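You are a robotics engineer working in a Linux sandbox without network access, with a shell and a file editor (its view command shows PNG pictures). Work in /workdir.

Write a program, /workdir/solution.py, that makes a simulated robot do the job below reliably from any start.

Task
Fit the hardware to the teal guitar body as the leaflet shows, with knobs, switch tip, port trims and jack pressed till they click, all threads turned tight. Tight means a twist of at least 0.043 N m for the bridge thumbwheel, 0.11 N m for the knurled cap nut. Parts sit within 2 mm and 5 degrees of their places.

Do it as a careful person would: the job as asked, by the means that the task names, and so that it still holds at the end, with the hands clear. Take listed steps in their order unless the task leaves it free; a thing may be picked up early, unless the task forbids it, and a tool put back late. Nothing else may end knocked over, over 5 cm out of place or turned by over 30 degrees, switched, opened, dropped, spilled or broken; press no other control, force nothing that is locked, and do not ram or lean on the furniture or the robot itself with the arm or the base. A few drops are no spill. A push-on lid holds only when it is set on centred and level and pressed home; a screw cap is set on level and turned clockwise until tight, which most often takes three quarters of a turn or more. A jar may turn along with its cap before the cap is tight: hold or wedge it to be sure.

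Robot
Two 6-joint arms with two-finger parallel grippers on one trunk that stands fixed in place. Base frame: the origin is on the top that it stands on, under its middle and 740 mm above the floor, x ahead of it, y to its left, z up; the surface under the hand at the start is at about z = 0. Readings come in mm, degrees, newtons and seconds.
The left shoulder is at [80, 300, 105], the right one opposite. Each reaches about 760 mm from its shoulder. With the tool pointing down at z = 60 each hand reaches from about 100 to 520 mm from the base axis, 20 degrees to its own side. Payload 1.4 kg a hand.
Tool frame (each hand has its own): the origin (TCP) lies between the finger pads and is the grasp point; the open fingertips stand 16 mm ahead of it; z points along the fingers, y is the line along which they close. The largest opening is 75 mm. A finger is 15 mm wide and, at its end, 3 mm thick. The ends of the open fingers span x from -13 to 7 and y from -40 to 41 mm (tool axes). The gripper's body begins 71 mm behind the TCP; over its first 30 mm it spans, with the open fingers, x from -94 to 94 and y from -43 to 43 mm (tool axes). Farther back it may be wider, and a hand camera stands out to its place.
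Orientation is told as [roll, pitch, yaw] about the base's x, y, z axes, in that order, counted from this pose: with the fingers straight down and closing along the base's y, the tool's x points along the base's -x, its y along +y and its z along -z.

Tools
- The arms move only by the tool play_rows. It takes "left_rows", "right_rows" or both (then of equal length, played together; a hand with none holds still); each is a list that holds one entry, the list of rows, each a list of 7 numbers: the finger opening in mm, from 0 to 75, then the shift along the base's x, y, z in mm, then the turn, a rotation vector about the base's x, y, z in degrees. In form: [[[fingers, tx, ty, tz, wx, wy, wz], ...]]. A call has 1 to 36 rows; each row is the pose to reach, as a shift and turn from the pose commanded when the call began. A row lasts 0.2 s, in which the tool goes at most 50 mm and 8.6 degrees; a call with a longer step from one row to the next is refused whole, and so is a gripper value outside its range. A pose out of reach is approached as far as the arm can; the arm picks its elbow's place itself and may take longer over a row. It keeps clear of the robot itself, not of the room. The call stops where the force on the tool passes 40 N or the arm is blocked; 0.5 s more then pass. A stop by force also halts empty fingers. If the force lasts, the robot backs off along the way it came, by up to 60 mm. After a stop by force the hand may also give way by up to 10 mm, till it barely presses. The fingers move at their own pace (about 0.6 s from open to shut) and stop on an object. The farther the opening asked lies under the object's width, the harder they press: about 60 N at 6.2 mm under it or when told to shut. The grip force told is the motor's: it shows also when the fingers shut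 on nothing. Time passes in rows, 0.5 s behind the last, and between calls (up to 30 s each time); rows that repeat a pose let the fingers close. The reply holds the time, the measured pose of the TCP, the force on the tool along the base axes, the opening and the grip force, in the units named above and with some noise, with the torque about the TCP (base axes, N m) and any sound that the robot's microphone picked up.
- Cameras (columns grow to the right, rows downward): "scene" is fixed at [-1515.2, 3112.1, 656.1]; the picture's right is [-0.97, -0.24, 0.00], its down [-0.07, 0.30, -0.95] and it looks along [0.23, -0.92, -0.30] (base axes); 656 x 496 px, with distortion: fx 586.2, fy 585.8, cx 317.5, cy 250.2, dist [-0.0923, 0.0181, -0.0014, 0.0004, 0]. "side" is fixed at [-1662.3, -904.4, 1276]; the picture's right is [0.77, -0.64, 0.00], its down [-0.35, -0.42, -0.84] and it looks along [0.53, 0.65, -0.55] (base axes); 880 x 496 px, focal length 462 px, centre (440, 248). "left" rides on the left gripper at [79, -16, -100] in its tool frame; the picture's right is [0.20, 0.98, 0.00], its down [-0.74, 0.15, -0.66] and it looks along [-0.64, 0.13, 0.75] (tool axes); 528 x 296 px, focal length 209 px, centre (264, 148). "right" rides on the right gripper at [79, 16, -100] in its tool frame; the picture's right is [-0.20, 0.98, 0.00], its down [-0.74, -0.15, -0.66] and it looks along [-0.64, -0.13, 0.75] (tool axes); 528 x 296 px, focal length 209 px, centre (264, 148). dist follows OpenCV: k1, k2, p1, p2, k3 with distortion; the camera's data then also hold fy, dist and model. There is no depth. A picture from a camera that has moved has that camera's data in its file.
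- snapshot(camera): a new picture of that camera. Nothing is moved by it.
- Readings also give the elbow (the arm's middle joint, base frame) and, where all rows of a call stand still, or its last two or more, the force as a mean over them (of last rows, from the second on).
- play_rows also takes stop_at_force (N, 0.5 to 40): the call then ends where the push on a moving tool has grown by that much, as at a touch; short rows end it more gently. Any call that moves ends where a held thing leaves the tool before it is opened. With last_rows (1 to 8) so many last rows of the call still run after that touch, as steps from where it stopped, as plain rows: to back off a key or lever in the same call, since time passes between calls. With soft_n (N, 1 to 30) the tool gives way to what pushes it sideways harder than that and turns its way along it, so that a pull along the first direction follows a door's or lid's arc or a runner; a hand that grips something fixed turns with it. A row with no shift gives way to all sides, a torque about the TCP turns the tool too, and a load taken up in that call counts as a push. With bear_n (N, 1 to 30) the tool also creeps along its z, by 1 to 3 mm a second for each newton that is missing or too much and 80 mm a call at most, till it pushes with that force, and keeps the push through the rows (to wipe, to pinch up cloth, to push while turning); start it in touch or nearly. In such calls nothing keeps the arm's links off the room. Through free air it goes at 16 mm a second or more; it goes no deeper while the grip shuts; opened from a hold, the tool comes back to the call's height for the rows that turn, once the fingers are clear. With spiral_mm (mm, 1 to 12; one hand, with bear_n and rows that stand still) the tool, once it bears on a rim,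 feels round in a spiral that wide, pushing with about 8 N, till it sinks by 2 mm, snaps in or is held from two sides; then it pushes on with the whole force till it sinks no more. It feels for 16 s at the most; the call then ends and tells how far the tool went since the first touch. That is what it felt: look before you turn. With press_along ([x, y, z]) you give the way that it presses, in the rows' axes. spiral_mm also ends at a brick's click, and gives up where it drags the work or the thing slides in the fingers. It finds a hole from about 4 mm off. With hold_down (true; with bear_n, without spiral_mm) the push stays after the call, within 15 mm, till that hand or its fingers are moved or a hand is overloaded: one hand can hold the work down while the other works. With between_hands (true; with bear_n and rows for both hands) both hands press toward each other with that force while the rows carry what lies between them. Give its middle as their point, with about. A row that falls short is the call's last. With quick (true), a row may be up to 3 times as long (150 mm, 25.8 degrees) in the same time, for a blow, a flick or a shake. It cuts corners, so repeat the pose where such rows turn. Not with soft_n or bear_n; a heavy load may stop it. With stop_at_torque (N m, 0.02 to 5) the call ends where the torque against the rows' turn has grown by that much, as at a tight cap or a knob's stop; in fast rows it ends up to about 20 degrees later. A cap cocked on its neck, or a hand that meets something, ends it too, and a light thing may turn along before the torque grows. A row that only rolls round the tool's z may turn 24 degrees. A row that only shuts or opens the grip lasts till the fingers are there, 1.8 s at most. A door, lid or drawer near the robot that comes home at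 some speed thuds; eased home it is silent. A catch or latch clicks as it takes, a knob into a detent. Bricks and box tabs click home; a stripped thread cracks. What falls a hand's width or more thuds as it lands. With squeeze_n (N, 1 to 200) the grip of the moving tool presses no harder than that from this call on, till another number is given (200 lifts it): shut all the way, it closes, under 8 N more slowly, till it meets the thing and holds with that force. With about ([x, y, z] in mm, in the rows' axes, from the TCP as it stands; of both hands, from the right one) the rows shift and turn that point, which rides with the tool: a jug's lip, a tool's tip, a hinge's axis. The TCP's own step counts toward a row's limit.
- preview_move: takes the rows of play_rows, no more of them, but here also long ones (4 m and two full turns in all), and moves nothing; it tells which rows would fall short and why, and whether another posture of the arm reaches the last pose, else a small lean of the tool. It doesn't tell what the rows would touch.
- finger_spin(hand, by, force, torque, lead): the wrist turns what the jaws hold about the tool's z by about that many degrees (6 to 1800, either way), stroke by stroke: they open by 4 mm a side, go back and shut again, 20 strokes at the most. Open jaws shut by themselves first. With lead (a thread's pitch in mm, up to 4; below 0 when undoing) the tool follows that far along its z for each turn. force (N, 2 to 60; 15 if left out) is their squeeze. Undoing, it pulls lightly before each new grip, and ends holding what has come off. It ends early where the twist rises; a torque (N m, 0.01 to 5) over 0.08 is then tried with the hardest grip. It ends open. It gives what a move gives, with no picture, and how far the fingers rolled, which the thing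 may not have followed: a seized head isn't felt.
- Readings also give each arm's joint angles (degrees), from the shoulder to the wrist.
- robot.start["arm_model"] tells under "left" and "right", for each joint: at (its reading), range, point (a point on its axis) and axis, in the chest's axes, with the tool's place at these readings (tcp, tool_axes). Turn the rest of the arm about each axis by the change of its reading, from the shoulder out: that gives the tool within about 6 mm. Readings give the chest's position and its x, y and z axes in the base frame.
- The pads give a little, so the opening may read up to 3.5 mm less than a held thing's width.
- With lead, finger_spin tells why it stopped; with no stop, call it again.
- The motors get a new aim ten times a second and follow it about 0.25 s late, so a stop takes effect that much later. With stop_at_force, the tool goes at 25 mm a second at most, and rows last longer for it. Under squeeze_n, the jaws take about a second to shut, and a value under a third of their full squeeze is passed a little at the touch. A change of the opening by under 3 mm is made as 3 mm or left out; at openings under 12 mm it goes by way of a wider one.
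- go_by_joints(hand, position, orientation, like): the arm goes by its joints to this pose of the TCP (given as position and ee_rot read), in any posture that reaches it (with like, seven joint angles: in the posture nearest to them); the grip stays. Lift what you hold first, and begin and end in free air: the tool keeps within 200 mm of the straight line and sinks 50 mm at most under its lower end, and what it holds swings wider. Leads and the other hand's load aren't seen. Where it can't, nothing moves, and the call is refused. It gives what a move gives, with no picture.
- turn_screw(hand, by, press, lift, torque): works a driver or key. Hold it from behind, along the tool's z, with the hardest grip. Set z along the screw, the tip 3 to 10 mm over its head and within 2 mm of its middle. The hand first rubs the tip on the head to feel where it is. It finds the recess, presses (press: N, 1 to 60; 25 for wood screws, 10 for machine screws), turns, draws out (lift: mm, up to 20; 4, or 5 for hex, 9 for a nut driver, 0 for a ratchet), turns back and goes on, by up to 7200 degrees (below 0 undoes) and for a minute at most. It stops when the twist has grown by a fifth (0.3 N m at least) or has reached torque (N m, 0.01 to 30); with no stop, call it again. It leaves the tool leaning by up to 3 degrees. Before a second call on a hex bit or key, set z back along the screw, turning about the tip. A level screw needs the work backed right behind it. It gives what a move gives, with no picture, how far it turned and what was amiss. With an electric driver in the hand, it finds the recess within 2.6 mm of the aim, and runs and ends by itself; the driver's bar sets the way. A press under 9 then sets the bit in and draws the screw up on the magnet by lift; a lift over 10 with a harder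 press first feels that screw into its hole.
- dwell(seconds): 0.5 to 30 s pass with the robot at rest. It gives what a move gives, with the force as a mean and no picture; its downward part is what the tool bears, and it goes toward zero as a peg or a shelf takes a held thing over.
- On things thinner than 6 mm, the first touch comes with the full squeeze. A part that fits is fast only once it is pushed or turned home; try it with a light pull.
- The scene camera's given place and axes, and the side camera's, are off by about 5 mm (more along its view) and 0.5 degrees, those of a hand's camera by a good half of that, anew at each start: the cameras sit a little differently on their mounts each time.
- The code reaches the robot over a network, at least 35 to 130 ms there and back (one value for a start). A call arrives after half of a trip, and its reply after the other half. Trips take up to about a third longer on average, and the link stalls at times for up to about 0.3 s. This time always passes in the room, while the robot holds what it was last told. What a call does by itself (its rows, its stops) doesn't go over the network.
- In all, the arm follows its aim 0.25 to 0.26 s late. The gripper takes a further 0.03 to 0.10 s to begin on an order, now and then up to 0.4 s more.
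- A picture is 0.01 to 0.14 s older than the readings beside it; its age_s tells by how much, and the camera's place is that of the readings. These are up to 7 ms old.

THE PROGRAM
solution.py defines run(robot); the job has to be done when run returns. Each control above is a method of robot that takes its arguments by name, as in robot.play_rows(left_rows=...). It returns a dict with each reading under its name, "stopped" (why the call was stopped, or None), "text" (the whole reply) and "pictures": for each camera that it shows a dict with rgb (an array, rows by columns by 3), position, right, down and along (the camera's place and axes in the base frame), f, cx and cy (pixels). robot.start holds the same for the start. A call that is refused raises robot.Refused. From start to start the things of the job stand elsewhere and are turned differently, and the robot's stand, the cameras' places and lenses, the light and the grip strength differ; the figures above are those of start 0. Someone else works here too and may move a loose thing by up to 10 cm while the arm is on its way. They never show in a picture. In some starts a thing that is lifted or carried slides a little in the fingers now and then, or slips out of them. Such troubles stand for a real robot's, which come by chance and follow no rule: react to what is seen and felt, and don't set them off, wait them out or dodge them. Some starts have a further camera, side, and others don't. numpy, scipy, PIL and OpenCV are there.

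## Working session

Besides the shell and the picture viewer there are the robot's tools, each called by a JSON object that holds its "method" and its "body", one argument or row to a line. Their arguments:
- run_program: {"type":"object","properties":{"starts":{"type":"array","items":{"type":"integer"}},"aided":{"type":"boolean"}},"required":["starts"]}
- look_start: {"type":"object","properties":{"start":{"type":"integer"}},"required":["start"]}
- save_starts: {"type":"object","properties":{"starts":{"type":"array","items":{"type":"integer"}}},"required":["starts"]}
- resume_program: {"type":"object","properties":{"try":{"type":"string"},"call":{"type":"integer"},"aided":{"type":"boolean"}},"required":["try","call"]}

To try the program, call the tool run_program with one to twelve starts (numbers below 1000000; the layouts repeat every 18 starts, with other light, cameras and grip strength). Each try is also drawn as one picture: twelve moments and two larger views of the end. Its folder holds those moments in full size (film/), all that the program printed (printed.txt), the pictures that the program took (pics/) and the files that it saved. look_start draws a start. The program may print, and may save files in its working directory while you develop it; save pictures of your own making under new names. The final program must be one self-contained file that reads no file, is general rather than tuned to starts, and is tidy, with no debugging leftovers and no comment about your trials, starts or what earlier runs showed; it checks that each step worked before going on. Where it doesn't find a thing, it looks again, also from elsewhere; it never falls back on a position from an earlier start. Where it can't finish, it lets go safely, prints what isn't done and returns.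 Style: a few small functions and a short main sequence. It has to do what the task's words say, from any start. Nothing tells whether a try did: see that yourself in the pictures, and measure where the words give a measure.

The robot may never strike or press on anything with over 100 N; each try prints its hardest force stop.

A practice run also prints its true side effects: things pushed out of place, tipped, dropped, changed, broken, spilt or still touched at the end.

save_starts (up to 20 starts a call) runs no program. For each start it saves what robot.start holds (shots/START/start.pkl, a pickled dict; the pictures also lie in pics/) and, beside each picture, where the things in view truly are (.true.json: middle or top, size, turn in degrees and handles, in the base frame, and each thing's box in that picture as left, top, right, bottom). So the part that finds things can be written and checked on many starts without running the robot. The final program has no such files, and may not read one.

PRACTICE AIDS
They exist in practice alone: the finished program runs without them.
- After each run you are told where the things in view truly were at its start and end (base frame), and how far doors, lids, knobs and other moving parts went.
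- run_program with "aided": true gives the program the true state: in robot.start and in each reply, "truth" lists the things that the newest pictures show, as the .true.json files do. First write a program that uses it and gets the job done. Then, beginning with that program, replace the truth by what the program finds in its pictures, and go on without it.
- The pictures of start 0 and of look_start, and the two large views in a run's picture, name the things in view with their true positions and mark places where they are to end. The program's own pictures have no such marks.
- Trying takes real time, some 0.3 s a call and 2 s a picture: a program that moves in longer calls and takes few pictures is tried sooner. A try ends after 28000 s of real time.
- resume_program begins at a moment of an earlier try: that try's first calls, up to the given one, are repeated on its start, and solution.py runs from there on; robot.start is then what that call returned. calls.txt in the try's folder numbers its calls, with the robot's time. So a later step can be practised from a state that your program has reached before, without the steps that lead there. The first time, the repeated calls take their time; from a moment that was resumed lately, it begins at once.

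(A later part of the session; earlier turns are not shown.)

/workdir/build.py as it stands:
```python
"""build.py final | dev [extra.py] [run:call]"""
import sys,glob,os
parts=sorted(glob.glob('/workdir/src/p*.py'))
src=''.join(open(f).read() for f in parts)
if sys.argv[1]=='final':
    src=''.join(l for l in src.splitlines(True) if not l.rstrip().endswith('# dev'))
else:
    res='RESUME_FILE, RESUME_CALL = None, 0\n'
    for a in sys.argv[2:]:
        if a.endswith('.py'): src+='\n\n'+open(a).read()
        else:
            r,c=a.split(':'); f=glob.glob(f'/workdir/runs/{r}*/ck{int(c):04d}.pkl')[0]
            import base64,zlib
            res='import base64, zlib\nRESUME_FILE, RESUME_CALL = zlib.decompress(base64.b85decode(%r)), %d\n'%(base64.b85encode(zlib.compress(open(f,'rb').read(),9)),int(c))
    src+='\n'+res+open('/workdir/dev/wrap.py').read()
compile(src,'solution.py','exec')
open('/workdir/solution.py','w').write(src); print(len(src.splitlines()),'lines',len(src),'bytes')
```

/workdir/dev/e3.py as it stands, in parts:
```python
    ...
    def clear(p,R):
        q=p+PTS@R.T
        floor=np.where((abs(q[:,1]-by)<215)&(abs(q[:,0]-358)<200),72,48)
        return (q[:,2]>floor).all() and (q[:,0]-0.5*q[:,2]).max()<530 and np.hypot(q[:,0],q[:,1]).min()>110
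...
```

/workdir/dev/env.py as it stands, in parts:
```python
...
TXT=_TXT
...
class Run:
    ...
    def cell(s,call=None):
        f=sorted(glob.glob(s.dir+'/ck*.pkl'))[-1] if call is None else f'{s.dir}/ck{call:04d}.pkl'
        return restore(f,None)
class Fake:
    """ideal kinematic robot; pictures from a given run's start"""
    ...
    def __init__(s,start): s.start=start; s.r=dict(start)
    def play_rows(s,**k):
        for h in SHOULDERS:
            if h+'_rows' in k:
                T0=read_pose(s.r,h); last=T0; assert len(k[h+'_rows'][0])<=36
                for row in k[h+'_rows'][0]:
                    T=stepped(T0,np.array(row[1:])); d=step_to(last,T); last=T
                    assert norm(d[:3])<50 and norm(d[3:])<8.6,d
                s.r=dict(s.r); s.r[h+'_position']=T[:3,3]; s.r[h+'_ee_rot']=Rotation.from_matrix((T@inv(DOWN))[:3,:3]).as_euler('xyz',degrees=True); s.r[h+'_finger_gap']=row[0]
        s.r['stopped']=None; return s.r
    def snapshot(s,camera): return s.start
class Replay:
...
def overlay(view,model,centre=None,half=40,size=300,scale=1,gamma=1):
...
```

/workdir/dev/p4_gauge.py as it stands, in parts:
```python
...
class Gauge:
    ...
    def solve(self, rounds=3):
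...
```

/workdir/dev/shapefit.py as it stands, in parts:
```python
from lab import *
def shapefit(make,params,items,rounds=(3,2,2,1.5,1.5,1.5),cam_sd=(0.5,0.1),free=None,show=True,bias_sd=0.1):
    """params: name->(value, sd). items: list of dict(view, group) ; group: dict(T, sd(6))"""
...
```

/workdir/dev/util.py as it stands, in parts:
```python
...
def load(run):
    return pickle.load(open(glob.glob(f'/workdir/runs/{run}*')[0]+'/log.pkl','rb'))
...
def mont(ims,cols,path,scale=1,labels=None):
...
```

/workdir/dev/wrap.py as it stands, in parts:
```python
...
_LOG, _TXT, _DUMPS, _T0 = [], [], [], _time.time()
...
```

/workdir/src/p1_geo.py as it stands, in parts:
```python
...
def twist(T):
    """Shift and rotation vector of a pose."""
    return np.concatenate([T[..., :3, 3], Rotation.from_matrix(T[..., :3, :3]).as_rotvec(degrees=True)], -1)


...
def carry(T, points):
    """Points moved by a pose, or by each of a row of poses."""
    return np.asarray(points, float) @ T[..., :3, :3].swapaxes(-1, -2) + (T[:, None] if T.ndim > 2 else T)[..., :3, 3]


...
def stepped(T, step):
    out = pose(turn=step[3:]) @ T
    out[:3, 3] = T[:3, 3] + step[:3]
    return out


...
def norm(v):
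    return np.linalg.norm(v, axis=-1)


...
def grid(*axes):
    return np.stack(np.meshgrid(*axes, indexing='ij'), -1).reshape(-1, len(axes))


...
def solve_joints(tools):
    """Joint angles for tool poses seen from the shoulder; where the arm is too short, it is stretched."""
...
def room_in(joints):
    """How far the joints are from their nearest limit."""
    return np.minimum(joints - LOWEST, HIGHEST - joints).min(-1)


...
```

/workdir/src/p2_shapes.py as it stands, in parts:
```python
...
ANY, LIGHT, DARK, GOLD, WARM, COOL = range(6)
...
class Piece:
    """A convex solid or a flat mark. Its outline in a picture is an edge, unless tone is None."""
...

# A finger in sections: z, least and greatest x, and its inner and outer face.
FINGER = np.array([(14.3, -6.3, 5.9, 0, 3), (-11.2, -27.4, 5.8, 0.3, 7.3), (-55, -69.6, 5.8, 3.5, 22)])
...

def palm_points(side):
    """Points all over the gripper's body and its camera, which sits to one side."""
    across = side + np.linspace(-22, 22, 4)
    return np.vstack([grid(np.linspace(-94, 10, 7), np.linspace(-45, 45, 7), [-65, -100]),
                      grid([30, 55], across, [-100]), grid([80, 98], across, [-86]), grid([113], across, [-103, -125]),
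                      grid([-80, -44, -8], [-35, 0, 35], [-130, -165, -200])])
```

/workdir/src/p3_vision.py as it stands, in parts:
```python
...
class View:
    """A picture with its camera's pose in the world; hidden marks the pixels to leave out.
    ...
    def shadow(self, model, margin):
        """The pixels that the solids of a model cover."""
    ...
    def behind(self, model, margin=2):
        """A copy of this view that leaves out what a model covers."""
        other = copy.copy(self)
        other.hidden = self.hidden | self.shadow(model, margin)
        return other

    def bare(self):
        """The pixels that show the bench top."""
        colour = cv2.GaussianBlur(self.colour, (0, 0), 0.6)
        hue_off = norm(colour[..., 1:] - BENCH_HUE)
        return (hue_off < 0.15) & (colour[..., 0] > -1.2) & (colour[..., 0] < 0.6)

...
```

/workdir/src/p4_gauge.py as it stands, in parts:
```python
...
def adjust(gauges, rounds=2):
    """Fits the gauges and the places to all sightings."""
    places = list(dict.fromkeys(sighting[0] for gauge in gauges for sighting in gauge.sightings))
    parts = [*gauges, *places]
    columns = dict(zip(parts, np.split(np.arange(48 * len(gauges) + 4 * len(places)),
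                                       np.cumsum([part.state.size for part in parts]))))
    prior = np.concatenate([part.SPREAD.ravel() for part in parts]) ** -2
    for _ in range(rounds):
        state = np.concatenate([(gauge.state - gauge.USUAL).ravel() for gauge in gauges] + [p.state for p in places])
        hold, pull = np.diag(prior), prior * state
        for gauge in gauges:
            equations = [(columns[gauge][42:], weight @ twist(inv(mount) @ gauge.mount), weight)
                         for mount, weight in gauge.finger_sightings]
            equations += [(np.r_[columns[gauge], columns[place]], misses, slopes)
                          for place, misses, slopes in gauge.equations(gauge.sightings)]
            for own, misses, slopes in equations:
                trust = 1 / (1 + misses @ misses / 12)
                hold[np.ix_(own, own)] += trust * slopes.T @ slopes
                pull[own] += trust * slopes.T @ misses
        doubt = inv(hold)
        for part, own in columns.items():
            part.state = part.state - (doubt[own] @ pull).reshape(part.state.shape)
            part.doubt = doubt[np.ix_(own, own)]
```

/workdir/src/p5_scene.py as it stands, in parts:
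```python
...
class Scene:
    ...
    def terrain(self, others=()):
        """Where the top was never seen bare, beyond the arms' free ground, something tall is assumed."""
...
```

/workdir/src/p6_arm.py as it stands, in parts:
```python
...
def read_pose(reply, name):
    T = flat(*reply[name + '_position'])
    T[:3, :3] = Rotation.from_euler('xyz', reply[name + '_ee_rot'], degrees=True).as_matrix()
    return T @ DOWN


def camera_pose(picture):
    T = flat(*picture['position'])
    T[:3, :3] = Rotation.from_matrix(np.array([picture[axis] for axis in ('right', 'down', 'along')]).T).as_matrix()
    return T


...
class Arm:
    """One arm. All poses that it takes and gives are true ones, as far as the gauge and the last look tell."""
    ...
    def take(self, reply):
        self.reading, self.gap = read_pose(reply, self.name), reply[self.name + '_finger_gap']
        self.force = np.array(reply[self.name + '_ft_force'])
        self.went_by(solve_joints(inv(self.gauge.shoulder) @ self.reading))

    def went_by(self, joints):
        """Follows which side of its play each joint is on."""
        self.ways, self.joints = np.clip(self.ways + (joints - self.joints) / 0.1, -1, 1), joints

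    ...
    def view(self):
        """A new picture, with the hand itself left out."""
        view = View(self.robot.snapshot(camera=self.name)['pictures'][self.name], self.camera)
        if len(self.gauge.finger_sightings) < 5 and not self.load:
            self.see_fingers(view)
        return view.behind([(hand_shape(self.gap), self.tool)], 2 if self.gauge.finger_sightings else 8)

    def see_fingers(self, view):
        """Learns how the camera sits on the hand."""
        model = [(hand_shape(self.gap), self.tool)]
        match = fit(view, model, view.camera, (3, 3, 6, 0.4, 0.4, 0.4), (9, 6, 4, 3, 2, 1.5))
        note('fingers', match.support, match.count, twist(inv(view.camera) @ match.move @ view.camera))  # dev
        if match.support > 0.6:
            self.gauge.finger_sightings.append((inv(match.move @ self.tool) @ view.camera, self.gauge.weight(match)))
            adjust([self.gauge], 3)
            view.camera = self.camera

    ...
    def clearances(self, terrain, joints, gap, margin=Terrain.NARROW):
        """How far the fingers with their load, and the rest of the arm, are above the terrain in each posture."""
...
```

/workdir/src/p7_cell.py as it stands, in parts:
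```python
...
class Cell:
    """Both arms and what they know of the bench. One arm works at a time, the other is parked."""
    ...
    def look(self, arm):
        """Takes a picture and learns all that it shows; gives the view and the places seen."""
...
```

View /workdir/tmp/a.png

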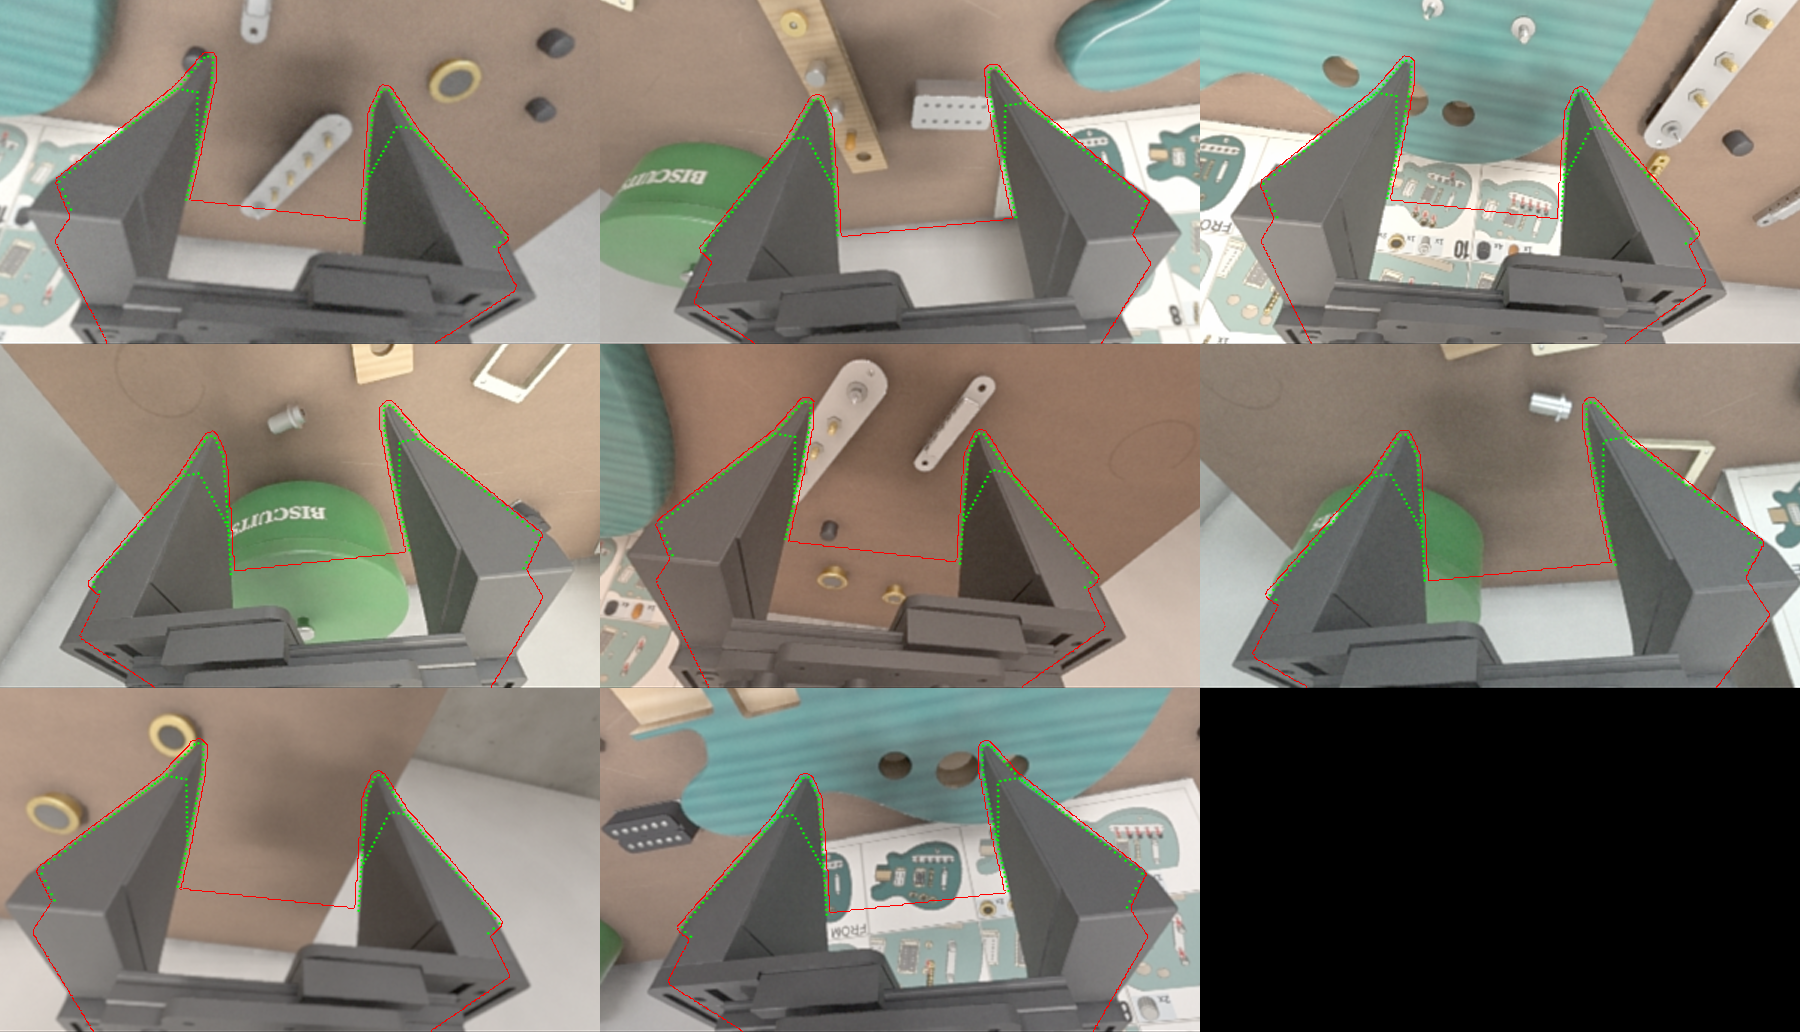

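```bash
cd /workdir/dev && cat > sfit.py <<'EOF'
from env import *
_s=open('/workdir/dev/shapefit.py').read().replace('from lab import *',''); exec(_s)
EOF
cat > t2.py <<'EOF'
from sfit import *
def fing(p):
    mid=[(p.x2,0,p.zm),(p.x3,p.u3,p.zm),(p.x2,p.t2,p.zm),(p.x3,p.t3,p.zm)]
    tip=[(p.x0,0,p.z0),(p.x1,0,p.z0),(p.x0,p.t0,p.z0),(p.x1,p.t0,p.z0)]
    base=[(p.x4,p.u4,-55),(p.x5,p.u5,-55),(p.x4,p.t4,-55),(p.x5,p.t5,-55)]
    return [Piece((np.array(a+b)+(0,37.45,0))*(1,s,1),DARK) for s in(1,-1) for a,b in((tip,mid),(mid,base))]
P=dict(x0=(5.9,.5),x1=(-6.3,1),z0=(14.3,1),t0=(3,.5),zm=(-11.2,2),x2=(5.8,.5),x3=(-27.4,2),u3=(.6,1),t2=(7.3,2),t3=(7.3,2),x4=(5.8,1),u4=(3.1,2),t4=(25.5,3),x5=(-69.6,4),u5=(3.9,2),t5=(15,3))
g=dict(T=np.eye(4),sd=[1e-3]*6); items=[]
for s in range(18):
  st=pickle.load(open(f'/workdir/shots/{s}/start.pkl','rb'))
  for h in SHOULDERS:
    M=inv(read_pose(st,h))@camera_pose(st['pictures'][h]); 
    if s<3: print(twist(M),st['pictures'][h]['f'])
    v=View(st['pictures'][h],M); v=v.behind([([Piece(grid([-94,9],[-70,70],[-71,-54]),None)],np.eye(4))],1); items.append(dict(view=v,group=g))
r,S=shapefit(fing,P,items,(8,6,5,4,3,3,2,2,2,1.5,1.5,1.5,1.5),cam_sd=(2,.25))
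C=np.array([twist(inv(it['cam0'])@it['view'].camera) for it in items]); print(C.mean(0),C.std(0),abs(C).max(0))
ims=[]
for it in items[:6]:
    v=it['view']; v.hidden[:]=0; ims.append(overlay(v,[(S,np.eye(4))],scale=1.5,gamma=.6)[100:,100:700])
mont(ims,3,'../tmp/a.png')
EOF
python3 t2.py
```

```text
[  79.78  -16.4  -100.46  -34.3   -28.02   74.72] 208.7
[  78.91   16.48 -100.82  -29.42  -36.23   96.78] 208.7
[  79.45  -16.34 -100.41  -34.33  -27.93   74.75] 208.7
[  79.03   16.27 -100.37  -29.44  -36.12   96.92] 208.7
[  77.68  -17.04 -100.34  -34.32  -27.98   74.75] 208.7
[  78.64   15.6  -100.69  -29.57  -36.17   96.86] 208.7
x0=6.13(±0.2) x1=-5.38(±0.3) z0=13.00(±0.3) t0=2.38 zm=-12.14(±0.3) x2=5.49(±0.2) x3=-27.86(±0.3) u3=0.92 t2=7.45 t3=7.30(±2.0) x4=4.67(±0.2) u4=3.10(±2.0) t4=26.56(±0.2) x5=-69.60(±4.0) u5=3.90(±2.0) t5=15.00(±3.0) bias 0.48
 support/mad per piece: 0:0.94/0.11 1:0.68/0.13 2:0.94/0.10 3:0.67/0.13
[-0.27 -0.13 -0.02 -0.18 -0.04  0.01] [1.66 1.68 3.03 0.17 0.19 0.26] [4.38 3.59 8.15 0.6  0.44 0.59]
```

View /workdir/tmp/a.png

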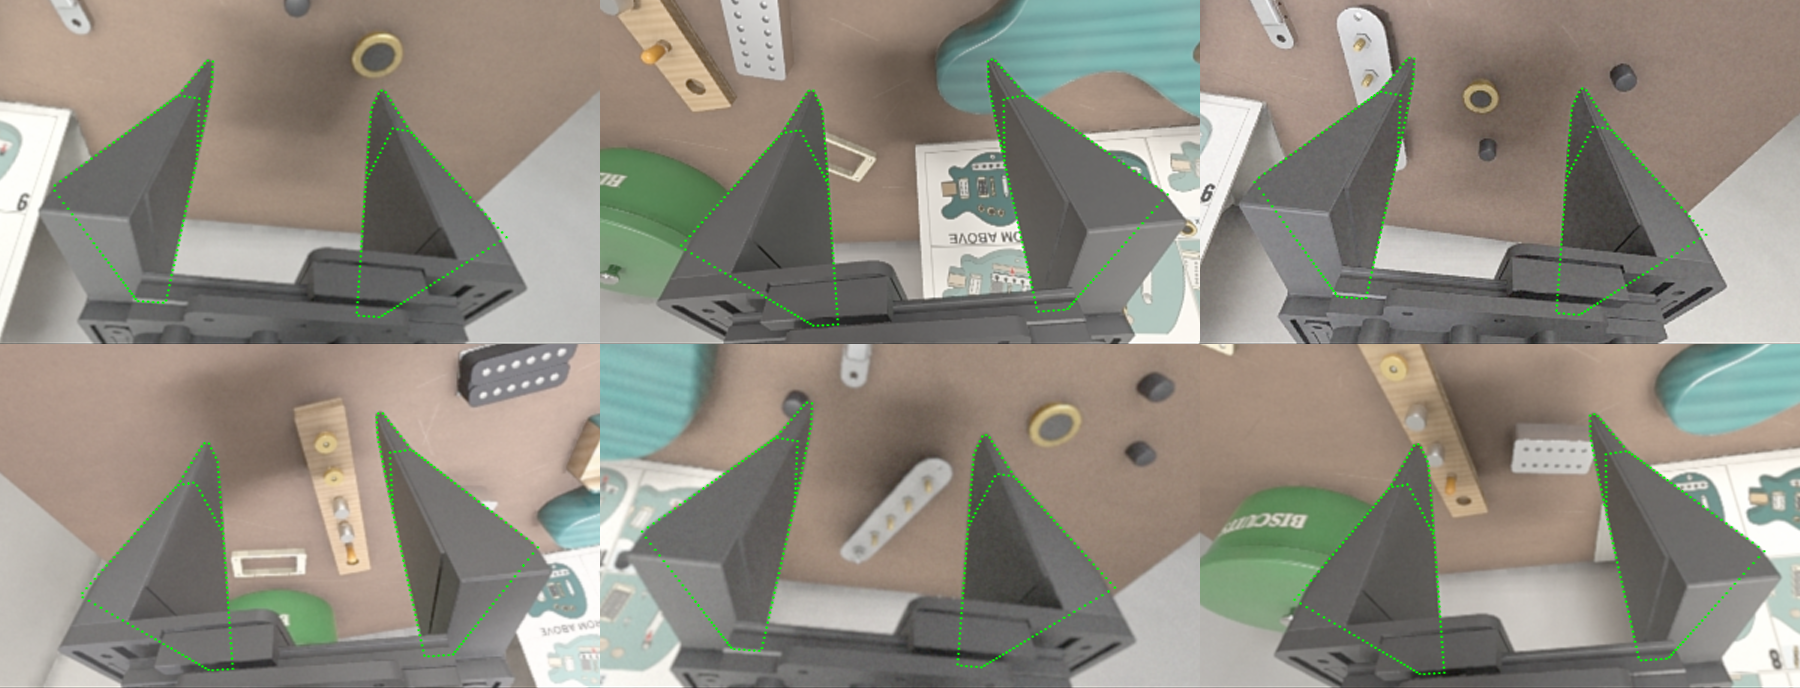

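```bash
cd /workdir/src && python3 - <<'EOF'
s=open('p2_shapes.py').read()
a=s.index('# A finger in sections'); b=s.index('def palm_points')
s=s[:a]+'''# A finger in sections across z; each has its corners on the camera's side and on the far side.
FINGER = np.array([[(5.9, 0, 14.3), (5.9, 3, 14.3), (-6.3, 0, 14.3), (-6.3, 3, 14.3)],
                   [(5.8, 0, -11.2), (5.8, 7.3, -11.2), (-27.4, 0.6, -11.2), (-27.4, 7.3, -11.2)],
                   [(5.8, 3.1, -55), (5.8, 25.5, -55), (-69.6, 3.9, -55), (-69.6, 15, -55)]])
FINGERTIP = 16


def hand_shape(gap):
    """The fingers and the palm, as the hand's camera sees them."""
    finger, root = FINGER + (0, gap / 2, 0), grid([-70, 8], gap / 2 + np.array([3, 29]), [-53, -75])
    return [*[Piece(np.vstack(finger[k:k + 2]) * (1, side, 1), DARK) for side in (1, -1) for k in (0, 1)],
            *[Piece(root * (1, side, 1), None) for side in (1, -1)], Piece(grid([-94, -3], [-62, 62], [-85, -61]), None)]


def finger_points(gap):
    """Points all over the fingers."""
    points = []
    for z in (FINGERTIP, 12, 7, 1, -6, -15, -27, -41, -55):
        near, far = np.transpose([np.interp(-z, -FINGER[:, 0, 2], c) for c in FINGER.reshape(3, 12).T]).reshape(2, 2, 3)
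        points.append(np.linspace(near, far, 6).reshape(-1, 3) * (1, 1, 0) + (0, gap / 2, z))
    return np.vstack([np.vstack(points) * (1, side, 1) for side in (1, -1)])


'''+s[b:]
open('p2_shapes.py','w').write(s)
s=open('p6_arm.py').read()
s=s.replace("(3, 3, 6, 0.4, 0.4, 0.4), (9, 6, 4, 3, 2, 1.5))","(3, 3, 5, 0.3, 0.3, 0.3), (9, 6, 4, 3, 2, 1.5))").replace("match.support > 0.6:","match.support > 0.5:")
open('p6_arm.py','w').write(s)
EOF
cd ../dev && cat > t1.py <<'EOF'
from env import *
ims=[];X=[]
for s in range(18):
  st=pickle.load(open(f'/workdir/shots/{s}/start.pkl','rb'))
  for h in SHOULDERS:
    a=Arm(Fake(st),h)
    for k in range(2): v=a.view()
    X.append(a.gauge.state[7]); v.hidden[:]=0
    im=overlay(v,[(hand_shape(a.gap),a.tool)],scale=1.5,gamma=.6); m=cv2.resize(v.shadow([(hand_shape(a.gap),a.tool)],2),im.shape[1::-1]); im[cv2.Canny(m*255,50,100)>0]=(255,0,0); ims.append(im[100:,100:700])
mont(ims[:3],3,'../tmp/a.png'); print(np.mean(X,0),np.std(X,0), np.sqrt(np.diag(a.gauge.doubt))[42:])
print('\n'.join(TXT[:8]))
EOF
python3 t1.py; cd ..; python3 build.py dev
```

```text
[-0.26  0.17  0.01  0.04 -0.04  0.  ] [1.63 1.6  3.13 0.14 0.15 0.2 ] [0.38 0.26 0.28 0.1  0.13 0.08]
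-1 fingers 0.83 359 [1.01 -2.56 2.23 -0.15 -0.23 -0.20]
-1 fingers 0.83 357 [0.33 -0.22 -0.01 -0.10 -0.14 -0.01]
-1 fingers 0.75 387 [1.54 -0.79 -3.32 -0.02 0.08 0.08]
-1 fingers 0.75 387 [0.03 -0.04 -0.03 -0.02 0.01 0.01]
-1 fingers 0.82 353 [0.90 -3.37 2.98 -0.12 0.03 0.17]
-1 fingers 0.82 353 [0.12 -0.21 0.06 -0.07 -0.03 0.02]
-1 fingers 0.84 369 [-2.49 2.05 1.97 0.12 0.27 0.01]
-1 fingers 0.84 369 [-0.51 0.11 -0.08 0.03 0.18 -0.06]
1273 lines 59873 bytes
```

View /workdir/tmp/a.png

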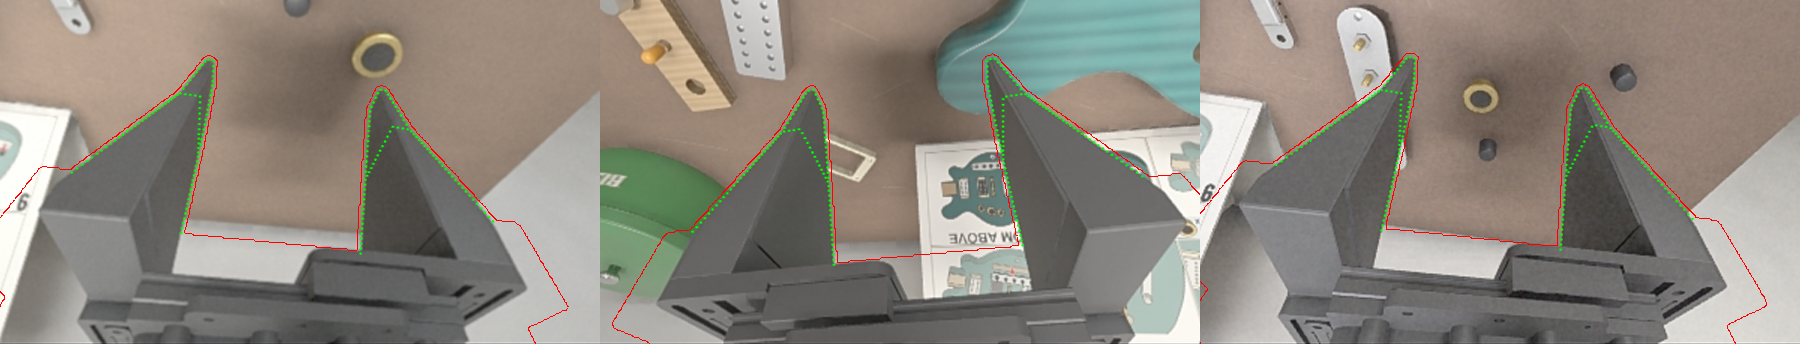

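{"method": "run_program", "body": {
  "starts": [2,7,13],
  "aided": true
}}

```text
start 2: the program ran to its end; ended at 70 s after 44 calls; force stops 0; side effects: none; picture: runs/009_start2/film.png
truly, at the start (base frame, mm): open black pickup middle [283.0, -317.0, 12.0], turned 170.0 degrees; covered silver pickup middle [503.0, -266.0, 12.0], turned 168.0 degrees; pickup ring middle [152.0, -230.0, 4.0], turned 96.0 degrees; pickup ring middle [330.0, -474.0, 4.0], turned -129.0 degrees; gold bridge middle [124.0, 168.0, 6.0], turned -122.0 degrees; silver tailpiece middle [383.0, 272.0, 6.0], turned 90.0 degrees; control panel middle [565.0, 328.0, 18.0], turned -21.0 degrees; black knob middle [445.0, 533.0, 9.0], turned 73.0 degrees; black knob middle [459.0, 231.0, 9.0], turned -156.0 degrees; black knob middle [387.0, 498.0, 9.0], turned 96.0 degrees; bridge thumbwheel middle [359.0, -374.0, 23.0], turned -86.0 degrees; knurled cap nut middle [439.0, -368.0, 27.0], turned -86.0 degrees; bridge thumbwheel middle [399.0, -371.0, 23.0], turned -86.0 degrees; knurled cap nut middle [479.0, -365.0, 27.0], turned -86.0 degrees; amber switch tip middle [519.0, -362.0, 29.0], turned -86.0 degrees; jack socket middle [246.0, -416.0, 10.0], turned 71.0 degrees
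truly, at the end (base frame, mm): open black pickup middle [283.0, -317.0, 12.0], turned 170.0 degrees; covered silver pickup middle [503.0, -266.0, 12.0], turned 168.0 degrees; pickup ring middle [152.0, -230.0, 4.0], turned 96.0 degrees; pickup ring middle [330.0, -474.0, 4.0], turned -129.0 degrees; gold bridge middle [124.0, 168.0, 6.0], turned -122.0 degrees; silver tailpiece middle [383.0, 272.0, 6.0], turned 90.0 degrees; control panel middle [565.0, 328.0, 18.0], turned -21.0 degrees; black knob middle [459.0, 231.0, 9.0], turned -156.0 degrees; black knob middle [204.0, 254.0, 9.0], turned 145.0 degrees; jack socket middle [246.0, -416.0, 10.0], turned 71.0 degrees; large port trim middle [432.0, 438.0, 8.0], turned 2.0 degrees; small port trim middle [216.0, 387.0, 8.0], turned -50.0 degrees; teal guitar body middle [358.0, 1.0, 29.0], turned -90.0 degrees; hardware leaflet middle [644.0, 0.0, 133.0], turned -90.0 degrees

start 7: the program ran to its end; ended at 155 s after 88 calls; force stops 0; side effects: none; picture: runs/009_start7/film.png
truly, at the start (base frame, mm): open black pickup middle [446.0, 18.0, 12.0], turned 89.0 degrees; covered silver pickup middle [601.0, -97.0, 12.0], turned -70.0 degrees; pickup ring middle [300.0, -225.0, 4.0], turned 8.0 degrees; pickup ring middle [127.0, 57.0, 4.0], turned 80.0 degrees; gold bridge middle [177.0, 517.0, 6.0], turned 77.0 degrees; silver tailpiece middle [532.0, 643.0, 6.0], turned 29.0 degrees; control panel middle [383.0, 575.0, 18.0], turned 40.0 degrees; black knob middle [527.0, 548.0, 9.0], turned -169.0 degrees; knurled cap nut middle [392.0, -91.0, 27.0], turned -85.0 degrees; amber switch tip middle [432.0, -88.0, 29.0], turned -85.0 degrees; small port trim middle [535.0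, 781.0, 8.0], turned -84.0 degrees; teal guitar body middle [358.0, 301.0, 29.0], turned -90.0 degrees; lid middle [615.0, -250.0, 88.0], turned -90.0 degrees; hardware leaflet middle [644.0, 300.0, 133.0], turned -90.0 degrees; peg board middle [372.0, -93.0, 13.0], turned -85.0 degrees; biscuit tin middle [615.0, -250.0, 43.0], turned -90.0 degrees
truly, at the end (base frame, mm): open black pickup middle [446.0, 18.0, 12.0], turned 89.0 degrees; covered silver pickup middle [601.0, -97.0, 12.0], turned -70.0 degrees; pickup ring middle [300.0, -225.0, 4.0], turned 8.0 degrees; pickup ring middle [127.0, 57.0, 4.0], turned 80.0 degrees; gold bridge middle [177.0, 517.0, 6.0], turned 77.0 degrees; silver tailpiece middle [532.0, 643.0, 6.0], turned 29.0 degrees; control panel middle [383.0, 575.0, 18.0], turned 40.0 degrees; black knob middle [368.0, 715.0, 9.0], turned -11.0 degrees; black knob middle [406.0, 707.0, 9.0], turned -85.0 degrees; black knob middle [527.0, 548.0, 9.0], turned -169.0 degrees; jack socket middle [254.0, 14.0, 10.0], turned 121.0 degrees; small port trim middle [256.0, 859.0, 8.0], turned 109.0 degrees; large port trim middle [246.0, 740.0, 8.0], turned -40.0 degrees; small port trim middle [535.0, 781.0, 8.0], turned -84.0 degrees; peg board middle [372.0, -93.0, 13.0], turned -85.0 degrees; teal guitar body middle [358.0, 301.0, 29.0], turned -90.0 degrees

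start 13: the program ran to its end; ended at 151 s after 93 calls; force stops 0; side effects: none; picture: runs/009_start13/film.png
truly, at the start (base frame, mm): open black pickup middle [475.0, -547.0, 12.0], turned 179.0 degrees; covered silver pickup middle [399.0, -631.0, 12.0], turned -110.0 degrees; pickup ring middle [61.0, -502.0, 4.0], turned -58.0 degrees; pickup ring middle [652.0, -567.0, 4.0], turned 62.0 degrees; silver tailpiece middle [352.0, 230.0, 6.0], turned -140.0 degrees; control panel middle [361.0, -46.0, 18.0], turned 2.0 degrees; black knob middle [494.0, -55.0, 9.0], turned 79.0 degrees; jack socket middle [381.0, -542.0, 10.0], turned -51.0 degrees; large port trim middle [539.0, 124.0, 8.0], turned 50.0 degrees; small port trim middle [442.0, 221.0, 8.0], turned 89.0 degrees; teal guitar body middle [358.0, -299.0, 29.0], turned -90.0 degrees; hardware leaflet middle [638.0, -264.0, 133.0], turned -90.0 degrees
truly, at the end (base frame, mm): open black pickup middle [475.0, -547.0, 12.0], turned 179.0 degrees; covered silver pickup middle [399.0, -631.0, 12.0], turned -110.0 degrees; pickup ring middle [61.0, -502.0, 4.0], turned -58.0 degrees; pickup ring middle [652.0, -567.0, 4.0], turned 62.0 degrees; silver tailpiece middle [352.0, 230.0, 6.0], turned -140.0 degrees; control panel middle [361.0, -46.0, 18.0], turned 2.0 degrees; bridge thumbwheel middle [282.0, -789.0, 23.0], turned -65.0 degrees; bridge thumbwheel middle [319.0, -772.0, 23.0], turned -65.0 degrees; small port trim middle [442.0, 221.0, 8.0], turned 89.0 degrees; teal guitar body middle [358.0, -299.0, 29.0], turned -90.0 degrees; peg board middle [373.0, -747.0, 13.0], turned -65.0 degrees
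```

```bash
cd /workdir; head -c 5000 runs/009_start2/log.txt; echo ...; grep -v "cand\|sight" runs/009_start2/log.txt | tail -n +30 | cut -c1-150 | tail -30; for s in 7 13; do tail -2 runs/009_start$s/log.txt; done
```

```text
3 fingers 0.79 373 [0.16 -1.27 -0.05 -0.25 -0.14 0.32]
3 sight guitar body 0.81 285 0.66 [-2.43 9.17 1.31 -1.05 -0.25 -6.66]
3 look left [-17.2 19.8 74.9 79.5 0.04 8.39] [13.8 2.48] 1
5 fingers 0.79 374 [-0.37 0.02 -0.14 -0.08 0.14 0.02]
5 sight guitar body 0.79 454 0.29 [1.12 -2.91 0.30 -0.04 -0.14 0.05]
5 look left [-40.1 13.8 90.2 60.0 -11.7 -9.05] [12.0 0.90] 1
7 fingers 0.82 374 [-0.42 -0.08 0.04 -0.07 0.18 0.05]
7 sight guitar body 0.81 454 1.16 [-0.55 -0.04 -1.06 0.09 -0.09 0.09]
7 look left [-36.6 0.97 91.8 72.7 -10.8 -28.4] [11.8 0.90] 1
9 fingers 0.82 374 [0.18 -0.10 0.16 -0.06 -0.07 0.07]
9 sight guitar body 0.79 548 0.57 [0.48 0.22 -0.12 -0.08 0.00 -0.09]
9 look left [-41.1 8.58 86.3 70.9 -26.1 -35.0] [11.4 0.91] 1
11 fingers 0.71 374 [0.16 -0.14 0.09 -0.02 -0.04 0.04]
11 sight guitar body 0.80 557 0.69 [-0.22 0.49 0.38 0.02 -0.03 -0.02]
11 look left [-44.5 15.4 84.6 77.1 -28.1 -33.3] [10.9 0.77] 1
13 look left [9.07 -2.19 110.6 77.2 22.7 -60.8] [11.5 0.98] 0
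15 look left [2.37 8.99 89.1 70.9 10.7 -79.5] [11.3 0.87] 0
17 look left [15.9 12.9 84.2 71.0 6.14 -70.5] [11.3 0.81] 0
19 look left [34.1 -6.83 111.9 76.1 14.5 -76.2] [11.7 0.97] 0
21 sight guitar body 0.75 212 1.49 [-0.44 -1.30 -1.18 0.27 -0.18 -0.26]
21 look left [-12.0 -4.51 107.4 63.1 -4.35 -68.3] [11.5 0.81] 1
23 look left [-21.6 0.50 99.9 72.5 19.2 -76.7] [11.3 0.92] 0
25 look left [-6.23 -0.29 99.8 78.7 29.4 -76.4] [12.0 0.98] 0
27 sight guitar body 0.75 289 0.87 [0.72 0.13 -0.71 0.07 -0.04 0.15]
27 look left [-38.1 -3.39 103.2 74.1 12.6 -67.9] [11.3 0.87] 1
30 look left [47.2 -5.46 108.9 58.2 5.59 26.9] [11.7 0.90] 0
32 look left [75.4 2.06 107.4 75.2 -20.5 27.7] [11.5 0.99] 0
34 sight guitar body 0.80 416 0.53 [-1.23 0.89 -0.34 -0.04 0.04 -0.10]
34 look left [-27.0 13.4 100.8 78.8 -34.5 54.5] [12.3 1.04] 1
36 look left [8.15 23.0 60.9 77.0 -3.20 8.21] [12.2 0.86] 0
38 look left [5.06 24.1 64.4 73.8 -21.3 -17.3] [11.8 0.86] 0
40 look left [8.76 15.5 78.8 60.1 -4.44 -16.8] [12.4 0.94] 0
42 sight guitar body 0.86 337 0.63 [-0.27 -0.67 0.12 -0.14 -0.05 -0.02]
42 look left [-24.2 -18.4 123.0 67.4 -38.2 65.7] [11.7 1.01] 1
44 sight guitar body 0.70 496 0.30 [1.13 0.29 0.05 -0.06 -0.02 0.13]
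44 look left [-14.7 -6.81 113.7 64.0 -27.8 71.4] [11.7 0.99] 1
44 CHECKPOINT  real 54 cpu 11
44 END real 54 cpu 11
...
88 CHECKPOINT  real 104 cpu 14
88 END real 104 cpu 14
93 CHECKPOINT  real 103 cpu 13
93 END real 103 cpu 13
```

```bash
cd /workdir/src && python3 - <<'EOF'
s=open('p4_gauge.py').read()
s=s.replace('''        doubt = inv(hold)
        for part, own in columns.items():
            part.state = part.state - (doubt[own] @ pull).reshape(part.state.shape)
            part.doubt = doubt[np.ix_(own, own)]
''','''        change = np.linalg.solve(hold, pull)
        for part, own in columns.items():
            part.state = part.state - change[own].reshape(part.state.shape)
    for place in places[:1]:
        hold[columns[place], columns[place]] += 100
    doubt = inv(hold)
    for part, own in columns.items():
        part.doubt = doubt[np.ix_(own, own)]
''').replace('"""Fits the gauges and the places to all sightings."""','"""Fits the gauges and the places to all sightings. Their doubts are reckoned from the first place."""')
open('p4_gauge.py','w').write(s)
EOF
cd ../dev && cat > t1.py <<'EOF'
from env import *
R=Run('009_start2'); c=R.cell(); a=c.arms[1]; print(a.joints,c.arms[0].joints,c.parked)
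T=c.terrain(c.arms[0])
p=c.arms[0].path_to
try: p(T,np.array([100, -25, 125, 60, 0, 0.]))
except Trouble as e: print(e)
a=c.arms[0];goal=np.array([100, -25, 125, 60, 0, 0.]);along=np.linspace(0,1,20)[:,None]
for lift in(0,16,50):
    path=a.joints+along*(goal-a.joints); path[:,1:2]-=lift*np.minimum(1.2*np.sin(np.pi*along),1); print(*a.clearances(T,path,75,1),room_in(path),sep='\n')
EOF
python3 t1.py; grep -v "cand" ../runs/009_start7/log.txt | cut -c1-150 | tail -45
```

```text
[-100.    -25.2   125.25   60.15   -0.     -0.28] [-14.69  -6.81 113.71  63.99 -27.81  71.36] {<env.Arm object at 0x7fb72a96ca50>}
no free way was found
[ 82.98  79.82 101.41 101.57 110.21 107.78 105.58 103.62 101.93 100.11  98.48  97.17  96.21  95.59  95.34  95.44  95.91  96.75  97.95  99.22]
[151.34 156.75 156.61 156.39 155.07 154.95 154.75 154.47 154.12 153.08 151.87 150.61 149.29 147.91 146.47 144.97  40.97  17.15  15.    13.44]
[24.01 24.22 24.43 24.64 24.85 25.06 25.27 25.48 25.69 25.9  26.11 26.32 26.53 26.74 26.95 27.16 27.37 27.58 27.79 28.  ]
[ 82.98  90.75 129.81 141.94 149.3  153.94 156.42 153.5  150.92 148.69 146.83 145.35 144.26 143.56 137.72 130.88 123.43 115.57 107.51  99.22]
[151.34 157.87 153.51 148.14 142.1  145.32 140.85 138.95 137.01 135.01 132.96 130.86 128.7  126.5   56.44  50.68  25.87  21.06  16.95  13.44]
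[24.01 24.22 24.43 24.64 24.85 25.06 25.27 25.48 25.69 25.9  26.11 26.32 26.53 26.74 26.95 27.16 27.37 27.58 27.79 28.  ]
[ 82.98 113.68 180.5  204.09 222.17 235.93 244.95 241.96 239.35 237.11 227.06 226.4  223.2  217.15 211.22 201.43 179.87 154.89 127.77  99.22]
[151.34 149.89 142.97 142.6  148.43 157.56 126.15 122.53 119.28 116.41  99.1   97.2   94.04  48.05  38.86  35.15  29.48  21.35  12.19  13.44]
[24.01 24.22 24.43 24.64 24.85 25.06 25.27 24.49 23.53 22.57 21.61 20.66 19.7  18.74 23.64 27.16 27.37 27.58 27.79 28.  ]
71 sight guitar body 0.84 451 2.48 [-1.32 0.89 -1.19 0.15 -0.02 0.17]
71 unmatched jack 0.33 70
71 sight pickup ring 1.00 127 2.25 [0.99 2.81 2.21 1.05 1.48 0.21]
71 look right [41.7 28.6 76.7 80.2 36.8 -50.7] [7.41 0.64] 2
73 sight silver pickup 0.88 234 3.96 [-4.60 1.10 4.81 -1.09 0.33 -0.38]
73 look right [32.1 40.4 42.3 72.3 -10.5 -29.7] [7.76 0.60] 1
75 sight black pickup 0.93 42 3.07 [-12.8 -16.3 13.7 0.26 0.18 0.24]
75 unmatched jack 0.32 26
75 sight pickup ring 0.88 270 2.25 [0.36 0.93 0.30 -1.37 0.70 0.13]
75 sight silver pickup 0.75 152 2.79 [-5.57 -2.57 5.63 0.28 -0.92 0.38]
75 sight cap nut 0.68 35 3.70 [8.98 9.74 16.3 0.57 -0.39 -0.06]
75 gone jack [234.2 14.3]
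75 look right [38.4 -8.21 114.7 76.9 -13.0 74.2] [8.17 0.59] 4
77 unmatched guitar body 0.44 161
77 sight black pickup 0.91 118 2.24 [7.71 6.95 -4.85 -0.59 -0.27 -1.48]
77 sight cap nut 0.58 52 4.45 [10.5 7.43 16.1 0.37 -0.05 -0.01]
77 look right [54.4 -29.2 121.5 57.1 -1.54 40.7] [7.57 0.59] 2
79 sight black pickup 0.89 124 1.44 [0.36 2.91 -2.68 0.87 -0.10 -0.26]
79 sight pickup ring 0.78 296 3.18 [-1.60 0.65 -2.89 0.79 0.99 -0.31]
79 sight silver pickup 0.77 149 3.28 [-4.09 -6.26 7.83 0.69 0.90 -0.01]
79 new thumbwheel [253.2 -88.7] 0.32
79 sight thumbwheel 0.65 75 2.42 [8.69 -9.40 13.9 0.54 0.33 0.04]
79 look right [22.9 22.7 69.2 73.4 -15.0 76.3] [7.40 0.52] 4
81 sight black pickup 0.86 118 3.25 [3.40 8.13 -5.11 0.70 0.40 -0.19]
81 sight pickup ring 0.87 278 2.68 [-0.41 -1.38 0.74 -0.94 0.26 -0.18]
81 sight silver pickup 0.73 42 1.97 [-2.46 -2.39 1.72 -0.45 -1.78 2.98]
81 sight cap nut 0.70 46 4.13 [9.02 12.1 13.5 0.27 -0.09 0.07]
81 sight thumbwheel 0.66 48 2.26 [10.2 -4.61 12.2 0.46 0.10 0.26]
81 new thumbwheel [261.6 -76.8] 0.30
81 sight thumbwheel 0.65 48 1.97 [2.18 -17.2 13.1 0.47 0.10 0.09]
81 look right [17.2 -7.07 110.7 79.7 13.2 93.2] [8.13 0.54] 6
83 sight pickup ring 0.80 80 11.8 [-28.2 50.3 -70.7 0.37 0.58 -0.20]
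83 sight cap nut 0.65 33 3.82 [6.56 10.4 15.5 0.21 0.02 -0.03]
83 new black pickup [437.4 16.5] 88.7
83 sight black pickup 0.80 105 3.02 [3.43 17.7 -7.57 0.54 0.16 0.61]
83 look right [1.86 4.38 100.1 69.1 2.12 92.7] [8.05 0.48] 3
85 sight silver pickup 0.84 240 4.65 [-7.76 -2.17 7.50 -0.14 1.01 0.02]
85 look right [18.3 30.3 49.9 79.0 -11.7 -12.2] [7.38 0.59] 1
88 sight guitar body 0.75 281 1.37 [0.43 0.40 0.20 0.29 -0.01 0.17]
88 gone thumbwheel [261.3 -75.5]
88 new pickup ring [119.2 59.9] 80.0
88 sight pickup ring 0.74 160 1.47 [-0.25 1.71 -2.17 1.12 -0.03 0.10]
88 look right [85.1 -15.3 104.4 77.0 -17.0 64.6] [6.53 0.51] 2
88 CHECKPOINT  real 104 cpu 14
88 END real 104 cpu 14
```

```bash
cd /workdir/dev && cat >> env.py <<'EOF'
SHORT={'open black pickup':'black pickup','covered silver pickup':'silver pickup','pickup ring':'pickup ring','gold bridge':'bridge','silver tailpiece':'tailpiece','control panel':'control panel','black knob':'knob','bridge thumbwheel':'thumbwheel','knurled cap nut':'cap nut','amber switch tip':'switch tip','jack socket':'jack','large port trim':'large port trim','small port trim':'small port trim','teal guitar body':'guitar body','peg board':'peg board'}
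def truth_of(R,upto=10**9):
    out=[]
    for i,(n,k,r) in enumerate(R.log[:upto]):
        for t in r.get('truth') or []:
            if t['name'] in SHORT and 'centre' in t and not any(u['k']==SHORT[t['name']] and norm(np.subtract(u['centre'],t['centre']))<6 for u in out): out.append(dict(t,k=SHORT[t['name']]))
    return out
def reprocess(R,upto=10**9,each=None):
    rp=Replay(R); cell=Cell(rp); TXT.clear()
    for i,(n,k,r) in enumerate(R.log[:upto]):
        if n=='play_rows':
            for a in cell.arms:
                if a.name+'_rows' in k:
                    T0=a.reading
                    for row in k[a.name+'_rows'][0][:-2]: a.went_by(solve_joints(inv(a.gauge.shoulder)@stepped(T0,np.array(row[1:]))))
                    a.take(r)
        if n=='snapshot':
            a=[a for a in cell.arms if a.name==k['camera']][0]; rp.i=i-1; _LOG[:]=[None]*i
            v,seen=cell.look(a)
            if each: each(i,cell,a,v)
    return cell
def compare(cell,truth):
    P=[];Q=[];out=[]
    def mid(t): return carry(t.pose,(8,-10.5,0) if t.kind is BODY else (0,0,t.kind.height/2))[:2]
    for t in cell.scene.things:
        c=[u for u in truth if u['k']==t.kind.name and norm(mid(t)-u['centre'][:2])<45]
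        if c: u=min(c,key=lambda u:norm(mid(t)-u['centre'][:2])); P.append(mid(t));Q.append(u['centre'][:2]);out.append(u)
        else: print('   FALSE',t.kind.name,mid(t))
    print('   missing',[(u['k'],u['centre'][:2]) for u in truth if not any(u is o for o in out)])
    P,Q=np.array(P),np.array(Q); A=cv2.estimateAffinePartial2D(P,Q,method=cv2.LMEDS)[0]; s=np.hypot(A[0,0],A[0,1]); e=norm(P@A[:,:2].T+A[:,2]-Q)
    print('   found',len(P),'of',len(truth),'shift',(Q-P).mean(0),'scale %.4f yaw %.2f'%(s,np.degrees(np.arctan2(A[1,0],A[0,0]))),'err med %.1f max %.1f'%(np.median(e),e.max()),out[e.argmax()]['k'])
EOF
cat > t3.py <<'EOF'
from env import *
R=Run(sys.argv[1]); ims=[];labs=[]
for d in R.dumps[int(sys.argv[2]):int(sys.argv[3]):int(sys.argv[4])]:
    v=R.view(d); im=overlay(v,None); b=v.bare(); m=im.copy(); m[b]=(m[b]*.3+np.array([0,0,170])).astype(np.uint8); ims+=[im,m]; labs+=[d['call'],'']
mont(ims,4,'../tmp/a.png',0.85,labs)
EOF
python3 t3.py 009_start7 20 42 2
```

```text
Traceback (most recent call last):
  File "/workdir/dev/t3.py", line 4, in <module>
    v=R.view(d); im=overlay(v,None); b=v.bare(); m=im.copy(); m[b]=(m[b]*.3+np.array([0,0,170])).astype(np.uint8); ims+=[im,m]; labs+=[d['call'],'']
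  File "/workdir/dev/env.py", line 23, in view
    v=View(s.picture(d['call']),d['camera']); return v.behind([(hand_shape(d['gap']),d['tool'])],2)
           ~~~~~~~~~^^^^^^^^^^^
  File "/workdir/dev/env.py", line 20, in picture
    p['rgb']=np.ascontiguousarray(cv2.imread(f[0])[:,:,::-1]); return p
                                             ~^^^
IndexError: list index out of range
```

View /workdir/tmp/a.png

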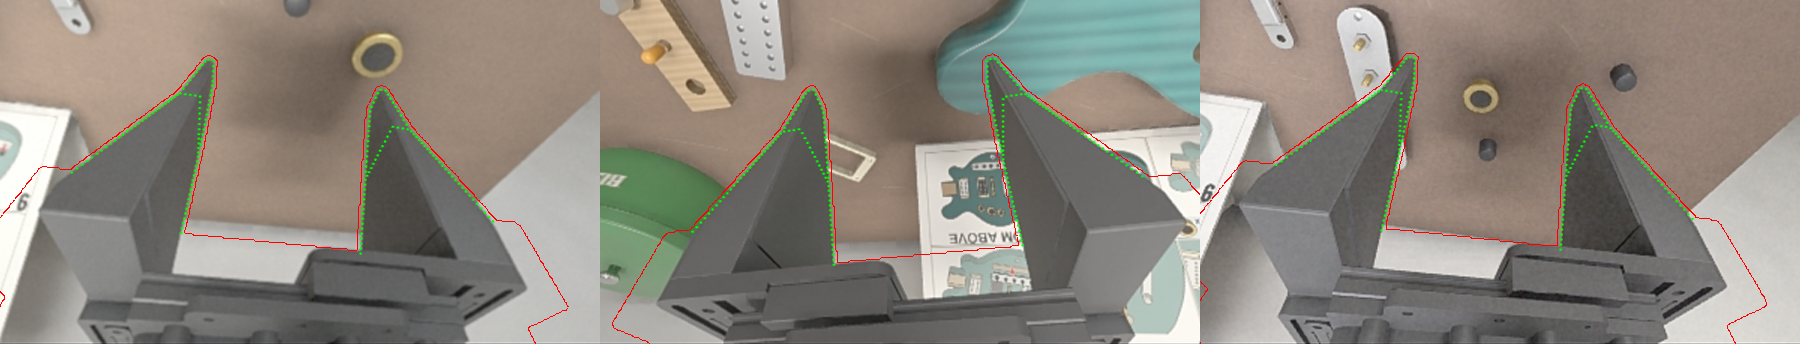

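```bash
cd /workdir && ls runs/009_start7/pics | grep png | tr '\n' ' '; echo; head -8 runs/009_start7/calls.txt; python3 -c "
import pickle
b,L,D=pickle.load(open('runs/009_start7/log.pkl','rb')); print([ (i,l[0]) for i,l in enumerate(L[:8])],[d['call'] for d in D])"
```

```text
000_left.png 000_right.png 000_scene.png 000_side.png 004_left.png 006_left.png 009_left.png 011_left.png 013_left.png 016_left.png 018_left.png 021_left.png 023_left.png 026_left.png 028_left.png 031_left.png 033_left.png 036_left.png 038_left.png 041_left.png 043_left.png 046_left.png 048_left.png 051_left.png 053_left.png 059_right.png 061_right.png 064_right.png 066_right.png 069_right.png 071_right.png 074_right.png 076_right.png 078_right.png 081_right.png 083_right.png 086_right.png 088_right.png 091_right.png 093_right.png 096_right.png 098_right.png 100_right.png 103_right.png 105_right.png 109_right.png 
1 5.9 s play_rows
2 7.5 s play_rows
3 7.6 s snapshot
4 10.1 s play_rows
5 10.2 s snapshot
6 13.8 s play_rows
7 13.9 s snapshot
8 15.9 s play_rows
[(0, 'start'), (1, 'play_rows'), (2, 'play_rows'), (3, 'snapshot'), (4, 'play_rows'), (5, 'snapshot'), (6, 'play_rows'), (7, 'snapshot')] [3, 5, 7, 9, 11, 13, 15, 17, 19, 21, 23, 25, 27, 29, 31, 33, 35, 37, 39, 41, 43, 47, 49, 51, 53, 55, 57, 59, 61, 63, 65, 67, 69, 71, 73, 75, 77, 79, 81, 83, 85, 88]
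```

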